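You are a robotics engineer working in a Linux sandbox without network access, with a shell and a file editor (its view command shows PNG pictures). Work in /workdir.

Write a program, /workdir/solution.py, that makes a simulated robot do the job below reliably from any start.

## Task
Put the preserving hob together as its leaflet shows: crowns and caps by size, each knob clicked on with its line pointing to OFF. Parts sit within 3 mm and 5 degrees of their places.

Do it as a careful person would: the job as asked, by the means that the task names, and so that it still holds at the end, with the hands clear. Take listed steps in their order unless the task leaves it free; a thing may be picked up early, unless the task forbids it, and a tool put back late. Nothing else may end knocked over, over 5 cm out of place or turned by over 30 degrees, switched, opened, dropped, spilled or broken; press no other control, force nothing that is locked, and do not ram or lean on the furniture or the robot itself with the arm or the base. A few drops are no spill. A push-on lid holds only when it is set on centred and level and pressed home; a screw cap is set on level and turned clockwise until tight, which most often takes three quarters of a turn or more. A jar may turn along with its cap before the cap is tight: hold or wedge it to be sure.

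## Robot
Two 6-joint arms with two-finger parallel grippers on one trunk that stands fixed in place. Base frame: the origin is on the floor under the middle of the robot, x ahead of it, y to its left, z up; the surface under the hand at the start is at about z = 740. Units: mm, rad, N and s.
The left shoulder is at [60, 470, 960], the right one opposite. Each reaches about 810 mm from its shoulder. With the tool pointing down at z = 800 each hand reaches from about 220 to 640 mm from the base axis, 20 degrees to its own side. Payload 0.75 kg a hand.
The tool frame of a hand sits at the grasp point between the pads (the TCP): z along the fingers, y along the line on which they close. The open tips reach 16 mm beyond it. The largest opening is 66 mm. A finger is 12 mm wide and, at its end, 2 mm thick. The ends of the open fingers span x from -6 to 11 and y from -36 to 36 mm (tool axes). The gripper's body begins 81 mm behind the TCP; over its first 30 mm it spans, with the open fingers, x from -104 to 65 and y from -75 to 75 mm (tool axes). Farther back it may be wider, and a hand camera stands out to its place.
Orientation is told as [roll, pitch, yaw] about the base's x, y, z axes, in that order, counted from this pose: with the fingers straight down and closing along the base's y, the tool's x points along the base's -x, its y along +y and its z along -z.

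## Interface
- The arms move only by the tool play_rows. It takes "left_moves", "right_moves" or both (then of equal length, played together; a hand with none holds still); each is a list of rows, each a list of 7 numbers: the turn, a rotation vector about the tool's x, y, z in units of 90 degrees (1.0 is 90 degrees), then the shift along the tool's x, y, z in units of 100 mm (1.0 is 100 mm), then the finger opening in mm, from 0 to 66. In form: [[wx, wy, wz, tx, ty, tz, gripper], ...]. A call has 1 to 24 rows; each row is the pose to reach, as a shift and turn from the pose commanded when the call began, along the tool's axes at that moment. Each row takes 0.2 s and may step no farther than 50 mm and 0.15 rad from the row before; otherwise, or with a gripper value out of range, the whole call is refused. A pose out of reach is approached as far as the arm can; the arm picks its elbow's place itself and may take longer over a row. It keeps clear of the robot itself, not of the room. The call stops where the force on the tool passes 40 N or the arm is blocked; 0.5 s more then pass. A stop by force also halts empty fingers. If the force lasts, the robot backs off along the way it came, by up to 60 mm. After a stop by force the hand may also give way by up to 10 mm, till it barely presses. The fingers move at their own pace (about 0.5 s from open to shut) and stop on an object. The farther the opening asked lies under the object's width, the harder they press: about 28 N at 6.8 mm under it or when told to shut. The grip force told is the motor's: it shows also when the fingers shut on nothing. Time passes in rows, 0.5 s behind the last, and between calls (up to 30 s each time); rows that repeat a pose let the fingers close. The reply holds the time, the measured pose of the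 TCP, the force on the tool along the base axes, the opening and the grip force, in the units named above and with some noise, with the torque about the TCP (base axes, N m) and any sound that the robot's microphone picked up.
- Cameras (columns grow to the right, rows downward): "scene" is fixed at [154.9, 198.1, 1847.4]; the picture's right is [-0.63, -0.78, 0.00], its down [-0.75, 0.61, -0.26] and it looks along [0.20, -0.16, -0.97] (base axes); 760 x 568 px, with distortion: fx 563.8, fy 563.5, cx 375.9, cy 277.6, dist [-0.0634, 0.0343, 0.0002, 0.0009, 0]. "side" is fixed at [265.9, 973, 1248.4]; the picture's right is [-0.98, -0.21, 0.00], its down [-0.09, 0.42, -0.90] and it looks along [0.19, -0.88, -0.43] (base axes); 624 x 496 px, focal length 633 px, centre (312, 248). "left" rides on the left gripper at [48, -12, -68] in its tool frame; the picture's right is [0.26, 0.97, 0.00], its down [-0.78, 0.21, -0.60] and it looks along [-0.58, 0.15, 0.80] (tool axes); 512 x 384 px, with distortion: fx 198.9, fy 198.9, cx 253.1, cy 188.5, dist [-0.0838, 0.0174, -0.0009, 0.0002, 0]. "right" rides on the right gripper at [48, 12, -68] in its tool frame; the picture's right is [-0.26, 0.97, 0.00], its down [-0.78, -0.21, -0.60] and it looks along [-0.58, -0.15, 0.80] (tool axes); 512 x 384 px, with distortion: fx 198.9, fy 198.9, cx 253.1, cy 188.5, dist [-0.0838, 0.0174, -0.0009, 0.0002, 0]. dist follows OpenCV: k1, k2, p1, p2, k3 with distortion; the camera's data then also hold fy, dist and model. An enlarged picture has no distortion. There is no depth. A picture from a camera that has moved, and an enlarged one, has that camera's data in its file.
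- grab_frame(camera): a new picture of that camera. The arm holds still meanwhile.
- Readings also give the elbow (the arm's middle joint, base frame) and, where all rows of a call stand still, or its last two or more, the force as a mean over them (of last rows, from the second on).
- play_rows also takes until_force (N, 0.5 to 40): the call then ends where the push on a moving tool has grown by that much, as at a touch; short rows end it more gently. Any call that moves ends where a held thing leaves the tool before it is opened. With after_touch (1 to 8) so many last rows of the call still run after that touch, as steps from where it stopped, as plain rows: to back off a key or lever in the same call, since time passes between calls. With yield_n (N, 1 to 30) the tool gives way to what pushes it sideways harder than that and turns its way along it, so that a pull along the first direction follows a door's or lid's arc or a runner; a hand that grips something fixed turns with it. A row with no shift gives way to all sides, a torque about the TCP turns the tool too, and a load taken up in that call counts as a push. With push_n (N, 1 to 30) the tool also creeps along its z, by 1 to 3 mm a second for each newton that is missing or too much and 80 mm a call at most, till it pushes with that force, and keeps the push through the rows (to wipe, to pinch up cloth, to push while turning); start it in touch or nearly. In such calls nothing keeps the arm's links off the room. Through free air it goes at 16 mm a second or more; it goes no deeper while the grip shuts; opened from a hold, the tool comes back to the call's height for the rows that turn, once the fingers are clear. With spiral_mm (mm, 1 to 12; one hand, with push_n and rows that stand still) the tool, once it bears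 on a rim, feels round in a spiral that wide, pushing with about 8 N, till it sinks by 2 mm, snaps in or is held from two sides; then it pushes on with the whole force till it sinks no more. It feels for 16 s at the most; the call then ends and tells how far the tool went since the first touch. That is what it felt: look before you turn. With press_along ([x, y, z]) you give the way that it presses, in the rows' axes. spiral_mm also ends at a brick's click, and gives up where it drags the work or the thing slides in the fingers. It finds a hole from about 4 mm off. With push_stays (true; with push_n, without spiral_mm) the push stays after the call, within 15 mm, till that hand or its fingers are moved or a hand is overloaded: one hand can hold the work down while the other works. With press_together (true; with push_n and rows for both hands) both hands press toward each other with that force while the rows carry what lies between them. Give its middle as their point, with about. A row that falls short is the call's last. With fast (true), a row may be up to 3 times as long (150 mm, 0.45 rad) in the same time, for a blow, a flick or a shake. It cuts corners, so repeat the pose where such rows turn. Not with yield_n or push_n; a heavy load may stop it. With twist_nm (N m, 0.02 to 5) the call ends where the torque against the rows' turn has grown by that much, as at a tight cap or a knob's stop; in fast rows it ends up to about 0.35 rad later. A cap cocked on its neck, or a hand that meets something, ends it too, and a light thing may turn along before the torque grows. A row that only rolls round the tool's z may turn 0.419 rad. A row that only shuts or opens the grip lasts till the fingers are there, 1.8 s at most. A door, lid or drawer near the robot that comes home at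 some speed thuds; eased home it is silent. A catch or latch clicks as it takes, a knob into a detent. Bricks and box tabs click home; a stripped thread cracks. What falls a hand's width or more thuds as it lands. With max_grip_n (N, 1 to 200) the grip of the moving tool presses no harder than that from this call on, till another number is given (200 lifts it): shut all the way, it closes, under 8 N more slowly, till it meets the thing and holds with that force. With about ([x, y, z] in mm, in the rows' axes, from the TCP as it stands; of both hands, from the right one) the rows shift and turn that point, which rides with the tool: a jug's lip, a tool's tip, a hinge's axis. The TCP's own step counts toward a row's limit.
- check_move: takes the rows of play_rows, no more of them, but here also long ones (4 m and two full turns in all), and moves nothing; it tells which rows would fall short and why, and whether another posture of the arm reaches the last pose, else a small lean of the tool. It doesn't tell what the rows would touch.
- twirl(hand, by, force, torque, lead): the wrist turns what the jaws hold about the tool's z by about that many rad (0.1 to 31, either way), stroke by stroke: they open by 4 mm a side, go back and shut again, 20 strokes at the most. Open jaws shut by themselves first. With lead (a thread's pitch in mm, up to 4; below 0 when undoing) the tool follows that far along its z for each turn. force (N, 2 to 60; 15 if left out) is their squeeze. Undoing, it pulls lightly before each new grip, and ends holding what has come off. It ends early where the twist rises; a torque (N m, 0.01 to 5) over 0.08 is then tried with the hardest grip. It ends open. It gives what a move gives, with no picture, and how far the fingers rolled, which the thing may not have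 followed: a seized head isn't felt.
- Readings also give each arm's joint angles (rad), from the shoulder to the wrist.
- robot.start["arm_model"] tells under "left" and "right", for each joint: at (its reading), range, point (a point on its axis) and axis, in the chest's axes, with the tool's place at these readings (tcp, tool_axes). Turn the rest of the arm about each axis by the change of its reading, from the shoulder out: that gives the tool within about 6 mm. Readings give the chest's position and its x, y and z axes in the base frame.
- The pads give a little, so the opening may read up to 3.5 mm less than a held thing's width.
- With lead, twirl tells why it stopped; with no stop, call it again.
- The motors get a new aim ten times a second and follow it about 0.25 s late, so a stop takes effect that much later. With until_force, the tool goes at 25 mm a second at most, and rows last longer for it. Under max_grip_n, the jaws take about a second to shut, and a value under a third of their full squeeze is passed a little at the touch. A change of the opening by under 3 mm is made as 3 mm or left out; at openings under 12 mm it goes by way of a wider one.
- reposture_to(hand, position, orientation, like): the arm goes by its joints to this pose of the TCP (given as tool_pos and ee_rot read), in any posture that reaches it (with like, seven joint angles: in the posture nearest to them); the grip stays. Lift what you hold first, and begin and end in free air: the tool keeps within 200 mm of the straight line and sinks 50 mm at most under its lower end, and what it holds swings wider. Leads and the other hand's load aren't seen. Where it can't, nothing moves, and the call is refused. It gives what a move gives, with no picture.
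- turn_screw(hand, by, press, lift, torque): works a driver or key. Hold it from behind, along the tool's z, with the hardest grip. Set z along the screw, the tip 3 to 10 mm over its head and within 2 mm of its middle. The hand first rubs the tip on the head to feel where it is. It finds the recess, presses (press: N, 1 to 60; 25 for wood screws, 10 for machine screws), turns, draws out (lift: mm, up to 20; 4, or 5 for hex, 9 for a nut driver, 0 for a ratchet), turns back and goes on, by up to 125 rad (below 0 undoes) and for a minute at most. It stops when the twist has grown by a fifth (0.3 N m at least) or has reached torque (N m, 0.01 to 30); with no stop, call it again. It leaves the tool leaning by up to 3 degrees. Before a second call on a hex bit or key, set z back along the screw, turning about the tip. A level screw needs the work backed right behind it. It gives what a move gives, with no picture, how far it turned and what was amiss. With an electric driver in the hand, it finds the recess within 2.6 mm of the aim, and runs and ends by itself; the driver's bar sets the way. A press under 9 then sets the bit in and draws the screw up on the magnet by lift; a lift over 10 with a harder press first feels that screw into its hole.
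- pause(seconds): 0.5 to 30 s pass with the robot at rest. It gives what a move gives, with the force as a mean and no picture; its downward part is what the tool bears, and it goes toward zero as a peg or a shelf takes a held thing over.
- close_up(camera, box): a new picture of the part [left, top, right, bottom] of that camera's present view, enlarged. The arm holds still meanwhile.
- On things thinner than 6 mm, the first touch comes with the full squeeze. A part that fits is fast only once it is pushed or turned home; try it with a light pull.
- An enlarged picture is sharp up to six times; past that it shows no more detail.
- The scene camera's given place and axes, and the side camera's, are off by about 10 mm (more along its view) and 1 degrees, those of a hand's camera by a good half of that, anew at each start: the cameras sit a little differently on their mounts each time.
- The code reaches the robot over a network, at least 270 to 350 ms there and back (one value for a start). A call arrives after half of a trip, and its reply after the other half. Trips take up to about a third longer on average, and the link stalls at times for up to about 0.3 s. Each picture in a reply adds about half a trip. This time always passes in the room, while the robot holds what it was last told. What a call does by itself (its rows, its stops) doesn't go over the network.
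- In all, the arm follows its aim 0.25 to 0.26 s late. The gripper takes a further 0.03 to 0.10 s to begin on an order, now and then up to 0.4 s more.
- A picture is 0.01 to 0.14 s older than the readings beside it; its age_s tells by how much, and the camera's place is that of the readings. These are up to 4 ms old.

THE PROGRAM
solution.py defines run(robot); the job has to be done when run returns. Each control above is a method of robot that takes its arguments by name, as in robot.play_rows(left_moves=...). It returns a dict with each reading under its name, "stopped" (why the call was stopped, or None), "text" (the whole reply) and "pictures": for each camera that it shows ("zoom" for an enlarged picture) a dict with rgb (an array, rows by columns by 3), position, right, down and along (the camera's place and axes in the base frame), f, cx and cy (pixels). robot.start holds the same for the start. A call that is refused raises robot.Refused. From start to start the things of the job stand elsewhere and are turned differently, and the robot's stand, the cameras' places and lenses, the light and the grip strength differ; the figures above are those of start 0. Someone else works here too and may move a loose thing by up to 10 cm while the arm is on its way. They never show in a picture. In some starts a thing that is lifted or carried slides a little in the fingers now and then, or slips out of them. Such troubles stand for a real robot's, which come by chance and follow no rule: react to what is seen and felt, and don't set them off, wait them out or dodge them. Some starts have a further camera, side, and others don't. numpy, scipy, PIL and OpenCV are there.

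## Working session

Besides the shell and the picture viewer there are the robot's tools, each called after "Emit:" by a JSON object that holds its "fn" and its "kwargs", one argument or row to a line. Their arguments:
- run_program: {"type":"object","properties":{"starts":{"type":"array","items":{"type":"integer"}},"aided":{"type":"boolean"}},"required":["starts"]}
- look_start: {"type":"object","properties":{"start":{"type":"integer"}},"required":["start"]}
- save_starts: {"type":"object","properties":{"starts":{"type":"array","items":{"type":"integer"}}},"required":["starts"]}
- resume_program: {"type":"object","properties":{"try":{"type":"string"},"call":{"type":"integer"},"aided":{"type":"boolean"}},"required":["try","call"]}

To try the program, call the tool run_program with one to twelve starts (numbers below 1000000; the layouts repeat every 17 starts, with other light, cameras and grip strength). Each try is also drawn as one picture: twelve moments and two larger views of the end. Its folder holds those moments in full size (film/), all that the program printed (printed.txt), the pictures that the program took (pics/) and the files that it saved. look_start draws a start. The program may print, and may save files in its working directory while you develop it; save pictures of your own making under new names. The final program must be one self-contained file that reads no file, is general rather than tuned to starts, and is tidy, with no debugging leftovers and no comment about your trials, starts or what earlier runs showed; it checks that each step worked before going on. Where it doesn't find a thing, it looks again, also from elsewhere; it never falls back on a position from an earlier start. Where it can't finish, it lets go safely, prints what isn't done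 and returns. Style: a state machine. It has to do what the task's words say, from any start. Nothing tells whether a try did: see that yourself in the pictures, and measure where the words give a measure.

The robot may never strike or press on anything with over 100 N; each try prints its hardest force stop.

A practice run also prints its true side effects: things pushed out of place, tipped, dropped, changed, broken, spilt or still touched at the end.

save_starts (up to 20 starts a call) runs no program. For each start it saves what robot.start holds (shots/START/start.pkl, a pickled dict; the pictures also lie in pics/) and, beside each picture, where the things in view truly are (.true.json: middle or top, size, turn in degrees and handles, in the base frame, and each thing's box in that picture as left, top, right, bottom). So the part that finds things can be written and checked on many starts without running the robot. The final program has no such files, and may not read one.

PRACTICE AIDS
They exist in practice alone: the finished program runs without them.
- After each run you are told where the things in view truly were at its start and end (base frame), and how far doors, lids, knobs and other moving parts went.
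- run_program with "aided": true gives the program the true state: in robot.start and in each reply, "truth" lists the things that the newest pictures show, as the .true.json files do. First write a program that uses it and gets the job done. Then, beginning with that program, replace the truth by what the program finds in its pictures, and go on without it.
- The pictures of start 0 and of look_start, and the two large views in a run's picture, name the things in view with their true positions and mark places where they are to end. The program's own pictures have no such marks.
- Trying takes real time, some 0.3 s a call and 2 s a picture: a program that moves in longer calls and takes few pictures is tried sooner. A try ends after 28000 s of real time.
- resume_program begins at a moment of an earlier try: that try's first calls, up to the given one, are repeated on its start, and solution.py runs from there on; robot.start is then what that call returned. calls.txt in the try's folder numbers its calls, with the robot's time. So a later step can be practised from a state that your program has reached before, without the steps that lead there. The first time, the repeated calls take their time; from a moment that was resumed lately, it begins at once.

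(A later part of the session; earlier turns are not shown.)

Emit:
{"fn": "run_program", "kwargs": {
  "starts": [0,3],
  "aided": true
}}

```text
start 0: the program ran to its end; ended at 807 s after 632 calls; force stops 0; side effects: none; picture: runs/008_start0/film.png
truly, at the start (base frame, mm): mixer tube middle [354.0, 94.0, 761.0], turned -93.0 degrees; large burner crown middle [607.0, -226.0, 752.0], turned -26.0 degrees; large burner cap middle [375.0, -239.0, 748.0], turned -92.0 degrees; pan support middle [539.0, 342.0, 766.0], turned -94.0 degrees; mixer tube middle [347.0, 160.0, 761.0], turned -84.0 degrees; small burner crown middle [556.0, -306.0, 752.0], turned -87.0 degrees; small burner cap middle [334.0, -342.0, 748.0], turned 78.0 degrees; pan support middle [379.0, 415.0, 766.0], turned -4.0 degrees; mixer tube middle [345.0, -28.0, 761.0], turned -121.0 degrees; medium burner crown middle [490.0, -204.0, 752.0], turned -66.0 degrees; medium burner cap middle [425.0, -341.0, 748.0], turned -59.0 degrees; pan support middle [634.0, 488.0, 766.0], turned 180.0 degrees; hob knob middle [301.0, 47.0, 753.0], turned 97.0 degrees; hob knob middle [342.0, -110.0, 753.0], turned -32.0 degrees; hob knob middle [277.0, -225.0, 753.0], turned 122.0 degrees; preserving hob middle [503.0, 50.0, 773.0], turned -90.0 degrees
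truly, at the end (base frame, mm): mixer tube middle [533.0, -65.0, 783.0], turned -127.0 degrees; large burner crown middle [532.0, 185.0, 800.0], turned 47.0 degrees; large burner cap middle [532.0, 185.0, 815.0], turned -64.0 degrees; pan support middle [539.0, 342.0, 766.0], turned -94.0 degrees; mixer tube middle [533.0, 186.0, 783.0], turned -67.0 degrees; small burner crown middle [526.0, 68.0, 814.0], turned -6.0 degrees; small burner cap middle [334.0, -342.0, 748.0], turned 78.0 degrees; pan support middle [379.0, 415.0, 766.0], turned -4.0 degrees; mixer tube middle [540.0, 53.0, 800.0], turned -117.0 degrees; medium burner crown middle [533.0, -64.0, 800.0], turned -126.0 degrees; medium burner cap middle [533.0, -65.0, 815.0], turned 31.0 degrees; pan support middle [634.0, 488.0, 766.0], turned 180.0 degrees; hob knob middle [301.0, 47.0, 753.0], turned 97.0 degrees; hob knob middle [342.0, -110.0, 753.0], turned -32.0 degrees; hob knob middle [277.0, -225.0, 753.0], turned 122.0 degrees; preserving hob middle [503.0, 50.0, 773.0], turned -90.0 degrees
Not done
time 805.7 438 setbacks 4

start 3: the program ran to its end; ended at 1165 s after 858 calls; force stops 0; side effects: hob support is still touched; picture: runs/008_start3/film.png
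truly, at the start (base frame, mm): mixer tube middle [333.0, 519.0, 761.0], turned 13.0 degrees; large burner crown middle [701.0, -250.0, 752.0], turned -170.0 degrees; large burner cap middle [375.0, -223.0, 748.0], turned -97.0 degrees; pan support middle [656.0, 494.0, 766.0], turned 141.0 degrees; mixer tube middle [459.0, 297.0, 761.0], turned 148.0 degrees; small burner crown middle [643.0, -329.0, 752.0], turned 7.0 degrees; small burner cap middle [397.0, -343.0, 748.0], turned -35.0 degrees; pan support middle [360.0, 198.0, 766.0], turned 90.0 degrees; mixer tube middle [559.0, 292.0, 761.0], turned 166.0 degrees; medium burner crown middle [505.0, -235.0, 752.0], turned 134.0 degrees; medium burner cap middle [599.0, -259.0, 748.0], turned -169.0 degrees; pan support middle [473.0, 409.0, 766.0], turned 81.0 degrees; hob knob middle [364.0, 47.0, 753.0], turned -70.0 degrees; hob knob middle [386.0, -37.0, 753.0], turned 33.0 degrees; hob knob middle [410.0, -125.0, 753.0], turned 25.0 degrees; preserving hob middle [553.0, 50.0, 773.0], turned -90.0 degrees
truly, at the end (base frame, mm): mixer tube middle [584.0, -65.0, 783.0], turned -67.0 degrees; large burner crown middle [584.0, 185.0, 800.0], turned -169.0 degrees; large burner cap middle [584.0, 185.0, 815.0], turned -67.0 degrees; pan support middle [584.0, 60.0, 808.0], turned -180.0 degrees; mixer tube middle [583.0, 61.0, 783.0], turned -157.0 degrees; small burner crown middle [583.0, 60.0, 800.0], turned 35.0 degrees; small burner cap middle [584.0, 59.0, 815.0], turned 9.0 degrees; pan support middle [355.0, 190.0, 772.0], turned 89.0 degrees; mixer tube middle [583.0, 185.0, 783.0], turned 174.0 degrees; medium burner crown middle [583.0, -65.0, 800.0], turned 74.0 degrees; medium burner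 cap middle [583.0, -65.0, 815.0], turned 177.0 degrees; pan support middle [584.0, 186.0, 808.0], turned 90.0 degrees; hob knob middle [364.0, 47.0, 753.0], turned -70.0 degrees; hob knob middle [386.0, -37.0, 753.0], turned 33.0 degrees; hob knob middle [410.0, -125.0, 753.0], turned 25.0 degrees; preserving hob middle [553.0, 50.0, 773.0], turned -90.0 degrees
Not done
time 1163.5 605 setbacks 4
```

```bash
cd /workdir/runs; head -95 008_start0/log.txt | cut -c1-200
```

```text
[0 0s 0r] start 
      mv 2 d [-352.7   67.5   36.2] miss [ 1.1 -0.9  5.3 -1.1  0.1  0.3] F [-0.2 -7.3  3.2] w 65.9
      mv 4 d [-325.3   -6.8  -11.4] miss [ 0.5 -0.2  3.5  1.   0.2 -0.4] F [-0.2  6.8  1.5] w 65.9
[4 10s 3r] find_hob 
[16 10s 9r] calibrate 
      mv 17 d [ 343.7   40.2 -100.3] miss [-5.7  1.2 -6.2  0.8  0.8 -0.6] F [-7.4  4.8 -0.2] w 65.9
      mv 19 d [ 77.3 128.    6.2] miss [ 0.4 -1.1 -1.4 -0.  -0.   0.1] F [-10.2   2.7  -1.9] w 65.9
      mv 21 d [ 78.3 -99.9  -8.6] miss [ 1.7  2.4 -1.6 -0.1  0.1 -0.1] F [-13.    5.1  -0.9] w 65.9
      mv 23 d [ -43.1 -121.9   -8.4] miss [ 1.5  0.2  2.4 -0.1 -0.1  0.1] F [11.1 -6.  -1.6] w 65.9
      mv 25 d [-112.1  -48.8   -2.4] miss [-1.2  0.1 -3.  -0.2  0.2 -0. ] F [-4.5  8.5  0.3] w 65.9
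      mv 27 d [-19.8 -79.8   3. ] miss [ 0.3  1.  -1.3  0.5  0.   0.1] F [-9.  14.4 -1.7] w 65.9
    calib left True 6 [ 2.9  1.6  4.4 -0.3 -0.2 -1.1] 1.1
      mv 29 d [-326.9  207.6  112.7] miss [-1.3 -0.8  6.3 -1.8  0.3 -0.1] F [-0.1 -7.2  2.6] w 65.9
      mv 30 d [339.3  39.6 -98.5] miss [-1.3  1.5 -5.4 -0.5  0.6  0.6] F [-5.2 -3.8  1.9] w 65.9
      mv 32 d [  69.6 -132.4    5.4] miss [-1.1 -0.3 -0.8  0.1  0.1 -0.2] F [-6.8 -2.  -0.9] w 65.9
      mv 34 d [82.3 99.3 -9.2] miss [ 0.3 -1.4 -1.4 -0.5  0.3 -0.5] F [-12.6  -8.   -0.4] w 65.9
      mv 36 d [-38.8 121.9  -8.6] miss [-0.4 -0.4 -0.8 -0.1 -0.2  0.3] F [11.2  7.9 -2.1] w 65.9
      mv 38 d [-109.    51.8    0.8] miss [-0.5 -0.7  0.  -0.2 -0.1  0.3] F [ -6.7 -12.2   0. ] w 65.9
      mv 40 d [-32.1  57.2  -0. ] miss [ 0.7 -0.2 -0.8  0.3  0.2  0.1] F [ -9.1 -17.6  -1.1] w 65.9
    calib right True 6 [ 2.3 -1.1 -9.3  0.4 -0.9  0.6] 2.7
      mv 42 d [-318.6 -223.4  118. ] miss [-0.6  2.7  7.3  1.1 -0.1 -0.5] F [0.5 8.  1.3] w 65.9
[42 70s 30r] survey 
    loose 15 seated 0
[51 70s 37r] choose 
[51 70s 38r] approach mixer tube left tilt 0 from [357.2 140.2 740. ] to [543.8 162.4 763. ] seat 0 cost 0.4
      mv 52 d [318.5 -58.9   0. ] miss [-0.6 -0.3 -7.4  1.   0.8 -0.3] F [-8.6  8.5 -3.2] w 37.0
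      mv 53 d [   0.6    0.3 -158.9] miss [ 1.8 -0.8  0.2 -0.1 -0.1  0.4] F [ 2.2 -1.4  4. ] w 37.0
    stand #0 pic56 mixer tube share 0.79 n 96 x [-0.6  0.1 -0.  -0.1  0.1 -0. ] doubt [0.2 0.1 0.6 0.2 0.2 0. ] 
      mv 56 d [ -2.1   1.3 -22.2] miss [-0.7  0.6  0.7 -0.2 -0.1  0.1] F [ 0.3 -1.9  3.5] w 37.0
    stand #1 pic59 mixer tube share 0.85 n 110 x [-0.2  0.1 -0.5 -0.1  0.1  0. ] doubt [0.2 0.1 0.5 0.2 0.2 0. ] 
[58 84s 42r] grasp 
      mv 59 d [  0.6  -0.4 -16.2] miss [-2.4  1.7 -3.2  0.5  0.5 -0.2] F [-5.3  5.   1.7] w 37.0
      mv 60 d [ 2.4 -1.7  3.2] miss [ 0.3 -1.6  1.5 -0.2 -0.1 -0.2] F [ 0.   0.1 -5.1] w 37.0
      mv 61 d [-0.3  1.6 -1.5] miss [ 0.3 -0.9 -0.7  0.  -0.  -0.1] F [-1.9  2.9  3. ] w 37.0
      mv 62 d [ -0.3   0.9 -17.3] miss [ 1.4 -1.1  1.5 -0.1 -0.2  0.1] F [ 1.  -1.4  3.6] w 37.0
      mv 63 d [-1.4  1.1 -1.5] miss [ 0.7 -0.3  0.2 -0.1 -0.1  0.1] F [ 1.8 -1.7  3.5] w 37.0
      mv 65 d [-0.5 -0.3 20.1] miss [-1.6  2.3 -2.1  0.2  0.3 -0.1] F [-0.9  1.2 -5.9] w 20.0
    held #2 pic68 mixer tube share 0.86 n 81 x [-0.5  0.3 -0.4  0.1  1.  -0.1] doubt [0.4 0.1 0.5 0.3 0.5 2.3] w 20.0 lean 1.8
[67 95s 46r] transport 
      mv 68 d [ 0.   0.  55.4] miss [-0.9  1.   0.4 -0.1  0.   0.1] F [ 0.  -0.1 -6. ] w 20.0
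      mv 69 d [189.6  18.   -0.4] miss [-0.6  1.  -2.3  0.6  0.1 -0.1] F [-15.1   8.9  -1.1] w 20.0
      mv 70 d [ 0.6 -1.  -7.7] miss [ 1.1  0.   0.4 -0.2  0.1  0.3] F [-2.   1.5  1.5] w 20.0
[70 101s 48r] align 
    held #3 pic73 mixer tube share 0.85 n 82 x [ 0.5 -0.1 -0.6  0.4  0.   0.1] doubt [0.4 0.1 0.5 0.3 0.5 2.2] w 20.0 lean 0.4
    hob #4 pic73 hob share 0.98 n 232 x [-1.3  0.1  0.9  0.1  0.3 -0.1] doubt [0.2 0.1 0.1 0.1 0.2 0.1] [ 0.  -0.2 -0.1 -0.   0.2  0.1]
[72 101s 50r] lower 
      mv 73 d [ 0.5 -0.8 -6.8] miss [ 0.4  1.4  1.  -0.2  0.1 -0.1] F [-15.2   9.   -0.7] w 20.0
      mv 74 d [-0.4 -1.4 -6. ] miss [-0.5  0.1 -0.1  0.2  0.1  0.1] F [-4.1  4.5  2.2] w 20.0
      mv 75 d [ 0.5 -0.1 -2.9] miss [-0.1 -0.4  0.   0.1  0.1 -0. ] F [-2.6  2.6  2.8] w 20.0
      mv 76 d [  0.1   0.4 -17. ] miss [-0.2 -0.5 -0.  -0.2 -0.3 -0.1] F [ 3.4 -2.7  2.5] w 20.0
[76 108s 52r] release 
    held #5 pic79 mixer tube share 0.61 n 57 x [ 0.7 -0.5 -1.3  0.5 -2.1 -0.1] doubt [0.4 0.1 0.5 0.3 0.7 2.3] w 20.0 lean 2.3
      mv 79 d [0. 0. 0.] miss [-1.2  0.4 -4.4 -0.1 -0.1  0. ] F [ 6.3 -4.3  0.6] w 20.0
      mv 81 d [ 0.  0. 28.] miss [-0.2  0.7 -4.   0.2  0.   0. ] F [-1.3  0.  -4.5] w 30.1
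[81 114s 55r] inspect 
    stand #6 pic85 mixer tube share 0.00 n 0 x [0. 0. 0. 0. 0. 0.] doubt [3.  3.  1.5 0.6 0.6 0. ] 
    TRUTH off [ 0.  1. -2.] tilt 3 yaw -67.0
[84 116s 56r] retreat 
      mv 85 d [-18.8  12.1 162.4] miss [-0.7  0.2 -0.9 -0.1 -0.1  0.2] F [-0.4  1.  -5.7] w 65.9
      mv 86 d [-485.3   26.6    0.9] miss [-0.5 -1.9  9.1 -1.7  0.3  0.4] F [ 1.2 -7.4  2. ] w 65.9
[86 123s 58r] survey 
    loose 14 seated 1
[95 123s 64r] choose 
[95 123s 65r] approach mixer tube right tilt 16 from [364.1  73.1 740. ] to [540.7 -87.6 763. ] seat 2 cost 1.1
      mv 96 d [316.3 255.3   0. ] miss [ -3.4  -6.5 -33.4  -4.3   2.2   0.3] F [2.8 4.4 3.2] w 37.0
      mv 97 d [  11.9   21.6 -133.8] miss [ 3.3  8.9 17.1  2.2 -1.1  0.1] F [-4.2 -7.9  1.1] w 37.0
    stand #7 pic100 mixer tube share 0.75 n 100 x [ 1.3  0.6 -0.8  0.1  0.1  0. ] doubt [0.2 0.1 0.6 0.2 0.3 0. ] 
      mv 100 d [ -3.2  -7.4 -39.9] miss [ 0.9  3.5  7.   1.  -0.6  0.1] F [0.6 1.9 2.5] w 37.0
    stand #8 pic103 mixer tube share 0.91 n 128 x [ 0.1  0.3 -0.3  0.2  0.5 -0. ] doubt [0.2 0.1 0.4 0.2 0.3 0. ] 
[102 137s 69r] grasp 
      mv 103 d [ -0.9  -3.2 -22.3] miss [ 2.5 -0.5 -1.  -0.1  0.  -0. ] F [ -9.2 -14.7   0.9] w 37.0
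      mv 104 d [-2.5  0.5  1. ] miss [ 0.5 -0.1 -2.3 -0.1  0.1  0. ] F [11.2 17.1 -3.5] w 37.0
      mv 105 d [-0.5  0.1  2.3] miss [ 0.5 -0.1 -1.9 -0.1  0.1  0. ] F [11.1 17.4 -4.5] w 37.0
      mv 106 d [ -0.5   0.1 -16.1] miss [ 0.2 -0.2  1.4 -0.1 -0.3 -0.3] F [ -6.2 -11.2   2.7] w 37.0
      mv 107 d [-0.2  0.2 -1.4] miss [-0.   1.8  2.3  0.  -0.1 -0.1] F [ -9.4 -16.    1.9] w 37.0
      mv 108 d [ 0.  -1.8 -2.3] miss [-1.7 -0.4 -3.  -0.2  0.2  0. ] F [ 9.3 17.9 -4. ] w 37.0
      mv 109 d [1.7 0.4 3. ] miss [-0.6 -0.6 -1.5 -0.1  0.1  0. ] F [-0.1  1.1 -5.5] w 37.0
      mv 111 d [-0.2 -0.5 20.4] miss [ 0.1 -0.5 -3.4 -0.2  0.2 -0. ] F [ 1.2  2.  -7.1] w 18.9
    held #9 pic114 mixer tube share 0.88 n 91 x [ 0.3  0.3 -0.2 -0.5  1.1 -0.3] doubt [0.4 0.1 0.6 0.7 0.8 2.2] w 18.9 lean 1.8
[113 150s 74r] transport 
      mv 114 d [-0.  -0.  55.9] miss [ 0.6  1.6  1.5  0.2  0.2 -0.1] F [ 5.1  8.8 -4.8] w 18.9
      mv 115 d [ 175.4 -164.    -1.5] miss [-2.4 -2.2  1.8 -0.3  0.   0.3] F [-0.2 -0.7 -4.1] w 18.9
      mv 116 d [  2.4   2.2 -11.8] miss [ 0.5  1.1  3.4  0.2 -0.5  0.4] F [-10.8  -8.9   0.2] w 18.9
[116 157s 77r] align 
    held #10 pic119 mixer tube share 0.96 n 102 x [ 1.3  0.3 -1.7  0.2 -2.1 -0.7] doubt [0.3 0.1 0.4 0.6 0.4 2.1] w 18.9 lean 2.7
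    hob #11 pic119 hob share 0.90 n 245 x [-0.8 -0.3  0.4 -0.1  0.1  0.1] doubt [0.2 0.1 0.1 0.1 0.1 0.1] [ 0.1  0.  -0.  -0.   0.1 -0. ]
[118 157s 78r] lower 
      mv 119 d [ 2.  -0.4 -9.8] miss [ 0.8 -0.1 -0.2  0.1 -0.  -0.3] F [-15.  -11.2  -0.4] w 18.9
      mv 120 d [-0.8  0.1 -4.8] miss [ 0.4 -0.4 -0.7  0.2 -0.2 -0.3] F [2.4 2.1 1.9] w 18.9
      mv 121 d [-0.4  0.4 -2.3] miss [ 0.2 -0.4  0.3  0.1 -0.   0.1] F [-15.  -11.9   0.4] w 18.9
      mv 122 d [ -0.2   0.4 -17.3] miss [-0.4 -0.3 -0.7 -0.4  0.3  0.2] F [-10.5  -8.7   1.2] w 18.9
[122 164s 81r] release 
    held #12 pic125 mixer tube share 0.63 n 65 x [-1.1 -0.3  1.   0.4 -2.1 -0.3] doubt [0.3 0.1 0.5 0.6 0.5 2.2] w 18.9 lean 1.7
      mv 125 d [ 0. -0.  0.] miss [-0.   0.1 -0.2 -0.   0.   0.1] F [-1.6 -2.2  2.2] w 18.9
      mv 127 d [-0. -0. 28.] miss [ 0.6  0.2 -2.5 -0.3  0.4 -0.3] F [ 1.7  0.7 -4.8] w 29.8
```

```bash
cd /workdir/runs; for s in 0 3; do grep -E "approach|TRUTH|STOP|SOUND|let_go|calib |no truth" 008_start$s/log.txt | cut -c1-170; done
```

```text
    calib left True 6 [ 2.9  1.6  4.4 -0.3 -0.2 -1.1] 1.1
    calib right True 6 [ 2.3 -1.1 -9.3  0.4 -0.9  0.6] 2.7
[51 70s 38r] approach mixer tube left tilt 0 from [357.2 140.2 740. ] to [543.8 162.4 763. ] seat 0 cost 0.4
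    TRUTH off [ 0.  1. -2.] tilt 3 yaw -67.0
[95 123s 65r] approach mixer tube right tilt 16 from [364.1  73.1 740. ] to [540.7 -87.6 763. ] seat 2 cost 1.1
    TRUTH off [ 0.  0. -1.] tilt 0 yaw -127.0
[141 179s 94r] approach mixer tube left tilt 16 from [353.1 -48.2 740. ] to [542.3  37.4 763. ] seat 1 cost 1.1
    TRUTH off [ 6. -5. 24.] tilt 0 yaw -111.0
[193 243s 133r] approach medium crown right tilt 16 from [ 496.1 -227.1  740. ] to [540.7 -87.6 788. ] seat 0 cost 1.3
    TRUTH off [-1.  0.  0.] tilt 0 yaw -127.0
[241 303s 169r] approach large crown right tilt 8 from [ 612.8 -250.2  740. ] to [343.3 -44.2 740. ] seat None cost 3.2
    TRUTH off [-1.  1.  0.] tilt 0 yaw 18.0
[290 365s 203r] approach large crown left tilt 0 from [342.4 -43.  740. ] to [543.8 162.4 788. ] seat 0 cost 0.4
    TRUTH off [-1.  0.  0.] tilt 0 yaw 47.0
[332 417s 232r] approach small crown right tilt 0 from [ 561.1 -329.5  740. ] to [331.3 -44.  740. ] seat None cost 3.7
    TRUTH off [3. 4. 0.] tilt 0 yaw -45.0
[378 475s 265r] approach small crown left tilt 16 from [333.9 -40.1 740. ] to [542.3  37.4 788. ] seat 0 cost 1.1
    TRUTH off [-7.  8. -2.] tilt 72 yaw -6.0
[421 528s 299r] approach medium cap right tilt 16 from [ 429.2 -362.8  740. ] to [540.7 -87.6 807. ] seat 0 cost 1.7
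    TRUTH off [0. 0. 0.] tilt 0 yaw 31.0
[472 594s 331r] approach large cap right tilt 0 from [ 380.9 -259.6  740. ] to [343.3 -44.2 740. ] seat None cost 3.9
    TRUTH off [2. 2. 0.] tilt 0 yaw -78.0
[519 649s 360r] approach large cap left tilt 0 from [345.2 -41.9 740. ] to [543.8 162.4 807. ] seat 0 cost 1.1
    TRUTH off [-1.  0.  0.] tilt 0 yaw -64.0
[564 704s 389r] approach small cap right tilt 35 from [ 338.7 -362.9  740. ] to [542.3  37.4 807. ] seat 0 cost 4.5
[584 732s 405r] approach small cap right tilt 35 from [ 338.7 -362.9  740. ] to [542.3  37.4 807. ] seat 0 cost 4.5
[604 760s 420r] approach small cap right tilt 35 from [ 338.7 -362.9  740. ] to [542.3  37.4 807. ] seat 0 cost 4.5
[624 788s 433r] approach small cap right tilt 35 from [ 338.7 -362.9  740. ] to [542.3  37.4 807. ] seat 0 cost 4.5
    calib left True 5 [-4.6 -3.4  0.5  0.2 -0.7 -0.3] 1.4
    calib right True 6 [ 7.9 -0.2 -6.2  0.   0.2  0.9] 2.0
[49 73s 37r] approach mixer tube left tilt 8 from [543.5 289.7 740. ] to [567.6 182.7 763. ] seat 0 cost 0.7
    TRUTH off [-0. -0. -1.] tilt 0 yaw 174.0
[90 127s 65r] approach mixer tube left tilt 23 from [444. 295. 740.] to [567.8  57.7 763. ] seat 1 cost 2.3
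    TRUTH off [-0.  1. -2.] tilt 3 yaw -157.0
[131 181s 96r] approach mixer tube left tilt 0 from [317.3 516.3 740. ] to [392.7  81.4 740. ] seat None cost 5.6
    TRUTH off [-1.  0.  0.] tilt 0 yaw -47.0
[175 241s 129r] approach mixer tube right tilt 23 from [391.9  80.9 740. ] to [568.  -67.3 763. ] seat 2 cost 2.1
    TRUTH off [ 0.  0. -1.] tilt 0 yaw -66.0
[222 303s 164r] approach medium crown right tilt 23 from [ 489.4 -238.4  740. ] to [568.  -67.3 788. ] seat 0 cost 2.8
    TRUTH off [ 0.  0. -0.] tilt 0 yaw 74.0
[268 366s 199r] approach small crown right tilt 8 from [ 628.9 -332.8  740. ] to [345.  -98.6 740. ] seat None cost 5.2
    TRUTH off [ 1. -1.  0.] tilt 0 yaw 7.0
[314 429s 228r] approach small crown left tilt 23 from [345.  -99.3 740. ] to [567.8  57.7 788. ] seat 0 cost 1.8
    TRUTH off [-1.  0. -0.] tilt 0 yaw 35.0
[362 493s 262r] approach large crown right tilt 29 from [ 686.3 -253.3  740. ] to [392.7  93.4 740. ] seat None cost 6.0
    TRUTH off [-0. -0.  0.] tilt 0 yaw -139.0
[405 554s 293r] approach large crown left tilt 8 from [392.1  93.4 740. ] to [567.6 182.7 788. ] seat 0 cost 0.8
    TRUTH off [-0. -0. -0.] tilt 0 yaw -169.0
[446 608s 323r] approach medium cap right tilt 23 from [ 584.3 -262.2  740. ] to [568.  -67.3 807. ] seat 0 cost 2.4
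    TRUTH off [ 0.  0. -0.] tilt 0 yaw 177.0
[490 668s 352r] approach small cap right tilt 0 from [ 381.2 -346.7  740. ] to [345.  -98.6 740. ] seat None cost 5.5
    TRUTH off [ 1. -1.  0.] tilt 0 yaw -36.0
[536 728s 379r] approach small cap left tilt 23 from [345.3 -99.4 740. ] to [567.8  57.7 807. ] seat 0 cost 2.1
    TRUTH off [ 1. -1. -0.] tilt 0 yaw 9.0
[582 789s 413r] approach large cap right tilt 0 from [ 359.3 -226.1  740. ] to [345.  -98.6 740. ] seat None cost 6.1
    TRUTH off [1. 1. 0.] tilt 0 yaw -112.0
[624 841s 437r] approach large cap left tilt 16 from [345.6 -97.8 740. ] to [567.6 182.7 807. ] seat 0 cost 2.2
    TRUTH off [ 1. -0. -0.] tilt 0 yaw -67.0
[669 900s 470r] approach pan support left tilt 0 from [457.9 406.4 740. ] to [567.6 182.7 782. ] seat 0 cost 1.5
    TRUTH off [ 1.  1. -0.] tilt 0 yaw 90.0
[714 960s 508r] approach pan support left tilt 23 from [640.4 491.3 740. ] to [567.8  57.7 782. ] seat 1 cost 2.3
[731 988s 518r] let_go 
[743 1001s 526r] approach pan support left tilt 23 from [636.7 492.4 740. ] to [567.8  57.7 782. ] seat 1 cost 2.3
    TRUTH off [ 1.  0. -0.] tilt 0 yaw -180.0
[787 1062s 561r] approach pan support right tilt 45 from [344.7 196.1 740. ] to [568.  -67.3 782. ] seat 2 cost 6.1
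[803 1088s 570r] let_go 
[815 1099s 578r] approach pan support right tilt 40 from [342.9 193.7 740. ] to [568.  -67.3 782. ] seat 2 cost 5.3
[832 1128s 587r] let_go 
[844 1139s 596r] approach pan support right tilt 40 from [342.4 191.3 740. ] to [568.  -67.3 782. ] seat 2 cost 5.2
```

```bash
cd /workdir/runs; python3 - <<'E'
import re
for s in (0,3):
    L=open(f'008_start{s}/log.txt').read().split('\n'); st=''
    for l in L:
        if l.startswith('['): st=l[:70]
        m=re.search(r'miss \[([^\]]*)\]',l)
        if m:
            v=[float(x) for x in m[1].split()]
            if max(map(abs,v[:3]))>10: print(s,st,l[:110])
E
awk '/^\[141 /,/retreat/' 008_start0/log.txt | cut -c1-170; awk '/^\[564 /,/survey/' 008_start0/log.txt | cut -c1-170
```

```text
0 [95 123s 65r] approach mixer tube right tilt 16 from [364.1  73.1 740.       mv 96 d [316.3 255.3   0. ] miss [ -3.4  -6.5 -33.4  -4.3   2.2   0.3] F [2.8 4.4 3.2] w 37.0
0 [95 123s 65r] approach mixer tube right tilt 16 from [364.1  73.1 740.       mv 97 d [  11.9   21.6 -133.8] miss [ 3.3  8.9 17.1  2.2 -1.1  0.1] F [-4.2 -7.9  1.1] w 37.0
0 [141 179s 94r] approach mixer tube left tilt 16 from [353.1 -48.2 740.       mv 142 d [ 313.6 -246.3    0. ] miss [  0.4   0.8 -11.5   1.    0.5  -0.4] F [-9.9 15.3 -4.6] w 37.0
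0 [166 215s 110r] lower        mv 174 d [ -0.9   0.4 -18.5] miss [ 5.1 -3.8 14.7 -1.3 -1.4  0.2] F [ 9.6 -7.1 12.5] w 18.9
0 [394 499s 272r] transport        mv 397 d [  2.2  -0.4 -11.8] miss [ 2.3 -2.9 11.9 -0.8 -0.9  0. ] F [-12.4  10.4   5.8] w 39.8
0 [399 507s 278r] lower        mv 400 d [ -1.6   2.6 -13.4] miss [ 3.5 -3.4 12.2 -1.4 -1.6 -0.2] F [-11.1   9.2   9.4] w 40.0
0 [399 507s 278r] lower        mv 402 d [  0.1  -0.1 -19.4] miss [ 2.  -1.3 16.6 -0.4 -0.4  0.2] F [ 2.8 -3.  23. ] w 39.8
0 [402 514s 284r] release        mv 407 d [ 0. -0. 26.] miss [ -6.5   5.4 -20.5   1.6   1.9  -0.1] F [-1.3  0.8 -5.9] w 50.9
0 [526 662s 363r] grasp        mv 530 d [ 0.3 -0.6 20.3] miss [ -3.2   3.3 -10.9   1.1   0.7  -0.4] F [-0.9  0.4 -7.1] w 58.4
3 [80 120s 57r] retreat        mv 82 d [-525.4   18.7   -1.1] miss [ 1.4 -4.2 10.8 -1.3  0.2  0.1] F [-0.3 -7.4  2.3] w 65.8
3 [121 173s 87r] retreat        mv 123 d [-507.   126.5    3.8] miss [ 0.  -4.7 13.5 -2.4 -0.   0.4] F [-0.4 -6.4  1.4] w 65.8
3 [175 241s 129r] approach mixer tube right tilt 23 from [391.9  80.9 74       mv 176 d [347.6 272.3   0. ] miss [-13.2 -20.5 -63.   -7.7   5.2   0.2] F [-0.7  1.4  3.9] w 37.0
3 [175 241s 129r] approach mixer tube right tilt 23 from [391.9  80.9 74       mv 177 d [  17.9   28.4 -103.7] miss [15.4 21.6 38.7  4.8 -3.2  0.2] F [-10.3 -17.5  -0.2] w 37.0
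3 [175 241s 129r] approach mixer tube right tilt 23 from [391.9  80.9 74       mv 180 d [-15.4 -20.  -60.8] miss [ 3.1  8.1 12.3  1.6 -1.1  0. ] F [1.1 1.2 3.7] w 37.0
3 [212 295s 154r] retreat        mv 213 d [ -6.   -4.6 155.9] miss [-22.  -15.4 -51.9  -4.7   6.4  -0. ] F [15.3 11.   0.6] w 65.8
3 [212 295s 154r] retreat        mv 214 d [-500.8 -116.    51.9] miss [ 1.4 32.2 45.9  8.5  0.  -0.2] F [1.6 7.9 2.4] w 65.8
3 [258 358s 189r] retreat        mv 259 d [ -5.7  -4.7 155.1] miss [-22.  -16.9 -52.7  -4.7   6.1  -0.2] F [ 1.6  0.6 -4.8] w 65.5
3 [258 358s 189r] retreat        mv 260 d [-498.2 -110.2   52.7] miss [ 2.1 40.6 54.7  9.   0.   0. ] F [0.2 7.5 2.1] w 65.5
3 [268 366s 199r] approach small crown right tilt 8 from [ 628.9 -332.8        mv 269 d [ 551.5 -181.9    0. ] miss [-21.6  -2.8 -57.1  -2.4   9.3   0.4] F [ 2.6 -0.5  2.4] w 57.6
3 [268 366s 199r] approach small crown right tilt 8 from [ 628.9 -332.8        mv 270 d [  57.    11.3 -157.6] miss [31.4  7.3 50.6  2.2 -8.4 -0.3] F [-16.5  -4.9  -0.6] w 57.6
3 [268 366s 199r] approach small crown right tilt 8 from [ 628.9 -332.8        mv 273 d [-32.7  -7.1 -88.9] miss [ 8.3  1.5 11.9  0.4 -2.   0. ] F [ 2.1 -0.1  3.6] w 57.6
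3 [314 429s 228r] approach small crown left tilt 23 from [345.  -99.3 74       mv 315 d [ 303.1 -295.3    0. ] miss [ -0.2   3.2 -12.3   1.2   0.6  -0. ] F [-10.7  18.2  -6. ] w 58.0
3 [362 493s 262r] approach large crown right tilt 29 from [ 686.3 -253.3       mv 363 d [642.2 -56.4   0. ] miss [-28.1  -8.9 -71.4  -3.2   8.9  -0.1] F [4.8 1.1 2.4] w 65.5
3 [362 493s 262r] approach large crown right tilt 29 from [ 686.3 -253.3       mv 364 d [ 31.8  10.2 -93.3] miss [22.6  9.5 43.   2.  -5.6  0.1] F [-16.   -5.8   1.2] w 65.5
3 [362 493s 262r] approach large crown right tilt 29 from [ 686.3 -253.3       mv 367 d [-23.8  -9.  -82.2] miss [10.7  4.1 15.1  0.9 -2.2  0.1] F [1.8 1.6 2.2] w 65.5
3 [395 547s 285r] retreat        mv 396 d [ -0.   -0.  203.4] miss [ -9.1 -14.8 -52.   -6.8   4.1  -0.5] F [1.9 2.  2.7] w 66.0
3 [395 547s 285r] retreat        mv 397 d [-344.5 -277.7   52. ] miss [ 1.2 39.4 52.6  8.9 -0.   0.1] F [0.6 5.9 1.7] w 66.0
3 [480 660s 344r] retreat        mv 481 d [ -8.1  -6.2 146.4] miss [-21.4 -15.4 -51.2  -4.5   6.    0. ] F [15.  10.5  0.4] w 66.0
3 [480 660s 344r] retreat        mv 482 d [-496.2 -111.2   51.2] miss [ 1.2 35.8 49.3  8.7  0.1 -0.4] F [1.6 7.1 2.4] w 66.0
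3 [750 1016s 530r] grasp        mv 754 d [ 0.4  0.3 20.3] miss [ -5.9  -1.9 -11.4  -0.3   1.6  -0.2] F [ 0.6  0.3 -9. ] w 6.6
3 [787 1062s 561r] approach pan support right tilt 45 from [344.7 196.1        mv 788 d [303.4 367.9   0. ] miss [-14.5 -13.5 -69.1  -7.9   4.8   0.2] F [-1.5  0.   3. ] w 23.1
3 [787 1062s 561r] approach pan support right tilt 45 from [344.7 196.1        mv 789 d [ 14.5  13.5 -95.4] miss [ 9.9 13.8 39.6  4.3 -3.2  0.3] F [ -9.3 -14.6   2.3] w 23.1
3 [787 1062s 561r] approach pan support right tilt 45 from [344.7 196.1        mv 792 d [ -9.4 -12.1 -52. ] miss [ 7.2  7.3 17.   2.1 -1.6 -0.2] F [ 0.6 -0.8  3.3] w 23.1
3 [794 1077s 566r] grasp        mv 801 d [ 0.9  0.7 21.1] miss [ -3.1  -3.5 -13.5  -1.3   0.7   0.2] F [ 6.   9.8 -9.7] w 6.6
3 [805 1093s 571r] retreat        mv 806 d [  0.   -0.  134.5] miss [ -8.7 -13.4 -52.8  -6.1   3.9   0.1] F [-4.  -6.4  0.6] w 22.6
3 [805 1093s 571r] retreat        mv 807 d [-298.5 -357.3   52.8] miss [ 0.8 40.4 53.9  9.2  0.1 -1.1] F [1.4 7.4 2.5] w 22.6
3 [815 1099s 578r] approach pan support right tilt 40 from [342.9 193.7        mv 816 d [287.7 301.1   0. ] miss [-10.  -16.9 -72.7  -8.6   4.9   0.1] F [1.6 2.5 2.9] w 22.6
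3 [815 1099s 578r] approach pan support right tilt 40 from [342.9 193.7        mv 817 d [  24.3   42.1 -141.2] miss [14.2 24.3 64.3  7.6 -4.3  0.4] F [-10.5 -15.2   1. ] w 22.6
3 [815 1099s 578r] approach pan support right tilt 40 from [342.9 193.7        mv 820 d [-13.6 -22.8 -76.4] miss [ 6.2  6.3 15.   1.9 -1.3 -0.3] F [2.1 2.4 2.7] w 22.6
3 [834 1133s 588r] retreat        mv 835 d [ -4.1  -7.1 134.3] miss [-10.4 -18.3 -53.1  -6.5   3.7  -0. ] F [ 9.5 15.9 -1. ] w 22.6
3 [834 1133s 588r] retreat        mv 836 d [-291.3 -342.9   53.1] miss [ 0.8 31.4 47.2  9.1  0.3 -0.5] F [0.5 5.5 1. ] w 22.6
3 [844 1139s 596r] approach pan support right tilt 40 from [342.4 191.3        mv 845 d [290.  312.9   0. ] miss [ -8.9 -16.1 -67.5  -7.9   4.3  -0.1] F [-0.2  1.7  2.9] w 22.6
3 [844 1139s 596r] approach pan support right tilt 40 from [342.4 191.3        mv 846 d [  20.2   36.1 -139.7] miss [14.4 24.1 58.8  7.  -4.2 -0.1] F [-11.1 -17.8   0.4] w 22.6
3 [844 1139s 596r] approach pan support right tilt 40 from [342.4 191.3        mv 849 d [-14.  -22.3 -71. ] miss [ 2.4  6.9 14.7  1.9 -0.7  0.4] F [0.5 1.9 3.9] w 22.6
3 [851 1154s 599r] grasp        mv 856 d [-0.6 -0.3 20.4] miss [ -2.5  -3.6 -14.9  -1.4   0.8   0.3] F [ 7.8 12.  -7.8] w 6.6
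[141 179s 94r] choose 
[141 179s 94r] approach mixer tube left tilt 16 from [353.1 -48.2 740. ] to [542.3  37.4 763. ] seat 1 cost 1.1
      mv 142 d [ 313.6 -246.3    0. ] miss [  0.4   0.8 -11.5   1.    0.5  -0.4] F [-9.9 15.3 -4.6] w 37.0
      mv 143 d [  -0.4   -0.8 -157.6] miss [ 1.2 -1.   0.8 -0.1 -0.1  0.2] F [ 2.6 -2.4  3.5] w 37.0
    stand #14 pic146 mixer tube share 0.85 n 117 x [ 0.6  0.7 -0.9 -0.2  0.2 -0. ] doubt [0.2 0.1 0.5 0.2 0.3 0. ] 
      mv 146 d [ -0.1   0.8 -23.6] miss [-1.5 -0.9  0.3 -0.2 -0.  -0.2] F [ 0.5 -2.4  3. ] w 37.0
    stand #15 pic149 mixer tube share 0.87 n 125 x [ 0.1  0.2  0.  -0.   0.6  0. ] doubt [0.2 0.1 0.3 0.2 0.3 0. ] 
[148 192s 98r] grasp 
      mv 149 d [  1.9   0.6 -15.3] miss [-2.2  1.5 -2.   0.6  0.2 -0.3] F [-7.3 11.9  1.1] w 37.0
      mv 150 d [ 2.2 -1.5  2. ] miss [ 1.3 -1.   1.  -0.2  0.1  0.3] F [ 2.6 -5.3 -3.7] w 37.0
      mv 151 d [-1.3  1.  -1. ] miss [ 1.6  0.7 -1.3 -0.2 -0.2  0.4] F [ 7.2 -9.9 -3.8] w 37.0
      mv 152 d [-1.6 -0.7  1.3] miss [-0.2  1.3 -1.3  0.3  0.1 -0.1] F [ 1.4 -0.8 -4. ] w 37.0
      mv 153 d [ 0.2 -1.3  1.3] miss [ 0.2 -0.7  0.4 -0.1  0.1 -0. ] F [ 0.4 -0.9 -4.1] w 37.0
      mv 154 d [ -0.2   0.7 -18.4] miss [-0.5 -1.2  1.9  0.1 -0.   0.1] F [ 0.4 -0.2  2.6] w 37.0
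      mv 155 d [ 0.5  1.2 -1.9] miss [-0.2 -1.6  0.7 -0.1 -0.3 -0.2] F [ 1.2 -2.7  3. ] w 37.0
      mv 156 d [ 0.2  1.6 -0.7] miss [-1.3 -1.3 -0.4 -0.   0.1 -0.4] F [ 1.3 -3.2  1.6] w 37.0
      mv 157 d [1.3 1.3 0.4] miss [-0.3  1.6 -2.2 -0.   0.1  0.1] F [  8.  -13.9  -4. ] w 37.0
      mv 159 d [ 0.2 -2.6 22.2] miss [ 0.3  3.2 -3.2  0.5  0.   0.1] F [ 0.3 -1.6 -6.1] w 18.9
    held #16 pic162 mixer tube share 0.88 n 91 x [ 0.9  0.3 -1.7  0.3 -1.7 -0.4] doubt [0.3 0.1 0.5 0.6 0.5 2.2] w 18.9 lean 0.5
[161 209s 105r] transport 
      mv 162 d [ 0.   0.  53.4] miss [-0.8  0.4 -0.6  0.   0.2  0. ] F [-1.5  1.4 -5.7] w 18.9
      mv 163 d [184.5  86.3   0.6] miss [-0.9 -0.8  0.7 -0.1 -0.2 -0.2] F [-9.4  7.8 -0.6] w 18.9
      mv 164 d [  4.7  -2.6 -10.7] miss [-1.2 -0.7  0.3  0.1  0.1 -0.1] F [-17.6  13.9  -1.5] w 18.9
[164 215s 109r] align 
    held #17 pic167 mixer tube share 0.79 n 84 x [ 0.8 -0.1  0.5  0.1 -0.9 -0.2] doubt [0.3 0.1 0.4 0.6 0.4 2.2] w 18.9 lean 0.7
    hob #18 pic167 hob share 0.90 n 241 x [-0.7  0.1  0.2  0.1  0.  -0.2] doubt [0.2 0.2 0.1 0.1 0.2 0.1] [ 0.1 -0.4  0.  -0.1  0.1  0.1]
[166 215s 110r] lower 
      mv 167 d [ 2.2 -0.2 -4.7] miss [-0.3 -0.6 -0.4 -0.1  0.1  0.3] F [-17.5  15.6  -0.5] w 18.9
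      mv 168 d [ 0.3  0.6 -4.6] miss [ 1.7 -0.1  1.7 -0.1 -0.3 -0.3] F [ 4.  -4.4  2.3] w 18.9
      mv 169 d [-1.7  0.1 -4.7] miss [ 1.2  0.9  1.2  0.1 -0.1  0.2] F [-0.3  1.   2.2] w 18.9
      mv 170 d [-1.2 -0.9 -1.2] miss [-0.6  0.8 -3.8  0.1  0.5  0.2] F [-8.5  7.3  0.5] w 18.9
      mv 171 d [ 0.6 -0.8  3.8] miss [ 1.1  1.2 -1.1  0.1 -0.3 -0. ] F [ 18.2 -15.6  -2.7] w 18.9
      mv 172 d [-1.1 -1.2  1.1] miss [-0.5  0.3  3.4  0.   0.3 -0.1] F [-17.2  14.7   0. ] w 18.9
      mv 173 d [ 0.5 -0.3 -3.4] miss [ 0.9 -0.4  1.5 -0.2 -0.  -0. ] F [-2.9  3.4  3.1] w 18.9
      mv 174 d [ -0.9   0.4 -18.5] miss [ 5.1 -3.8 14.7 -1.3 -1.4  0.2] F [ 9.6 -7.1 12.5] w 18.9
[174 227s 117r] release 
    held #19 pic177 mixer tube share 0.79 n 83 x [ 0.   0.1  0.  -0.3  1.7  0.1] doubt [0.3 0.1 0.4 0.6 0.4 2.2] w 18.9 lean 0.3
      mv 177 d [ 0. -0.  0.] miss [ 0.3 -0.4 -0.2 -0.2 -0.2  0. ] F [ 12.2 -10.4   6.8] w 18.9
      mv 179 d [-0.  0. 28.] miss [-0.3  1.  -5.5  0.4  0.2 -0.1] F [-0.1  1.3 -6.2] w 29.8
[179 234s 121r] inspect 
    stand #20 pic183 mixer tube share 0.00 n 0 x [0. 0. 0. 0. 0. 0.] doubt [3.  3.  1.5 0.6 0.6 0. ] 
    TRUTH off [ 6. -5. 24.] tilt 0 yaw -111.0
[182 236s 122r] retreat 
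[564 704s 389r] choose 
[564 704s 389r] approach small cap right tilt 35 from [ 338.7 -362.9  740. ] to [542.3  37.4 807. ] seat 0 cost 4.5
      mv 566 d [ 297.1 -162.7    0. ] miss [ 0.2  3.4 -2.6 -0.3  0.1  0.5] F [-6.7 -4.5 -1.5] w 60.0
      mv 567 d [  -0.2   -3.4 -167.4] miss [ 1.3  1.3  1.4  0.3 -0.2 -0.3] F [0.  2.1 2.8] w 60.0
    stand #77 pic570 small cap share 0.71 n 40 x [ 0.9 -1.   1.9  0.  -0.1  0. ] doubt [0.3 0.1 0.3 0.5 0.5 0. ] 
      mv 570 d [ -2.3  -2.2 -49. ] miss [-0.6  0.7  0.1  0.  -0.  -0. ] F [ 2.5 -1.   3.3] w 60.0
    stand #78 pic573 small cap share 0.62 n 35 x [-0.2 -0.3  0.1 -0.  -0.1  0. ] doubt [0.3 0.1 0.2 0.4 0.5 0. ] 
[572 721s 395r] retreat 
      mv 573 d [ -0.   -0.  207.6] miss [ 1.4 -0.7  0.7  0.  -0.3 -0.2] F [-0.4  0.  -4.5] w 60.0
      mv 575 d [-298.5  163.7   -0.7] miss [ 1.1 -2.8  0.5  0.2  0.1  0. ] F [-0.7  5.4  1.1] w 60.0
[575 732s 397r] survey 
```

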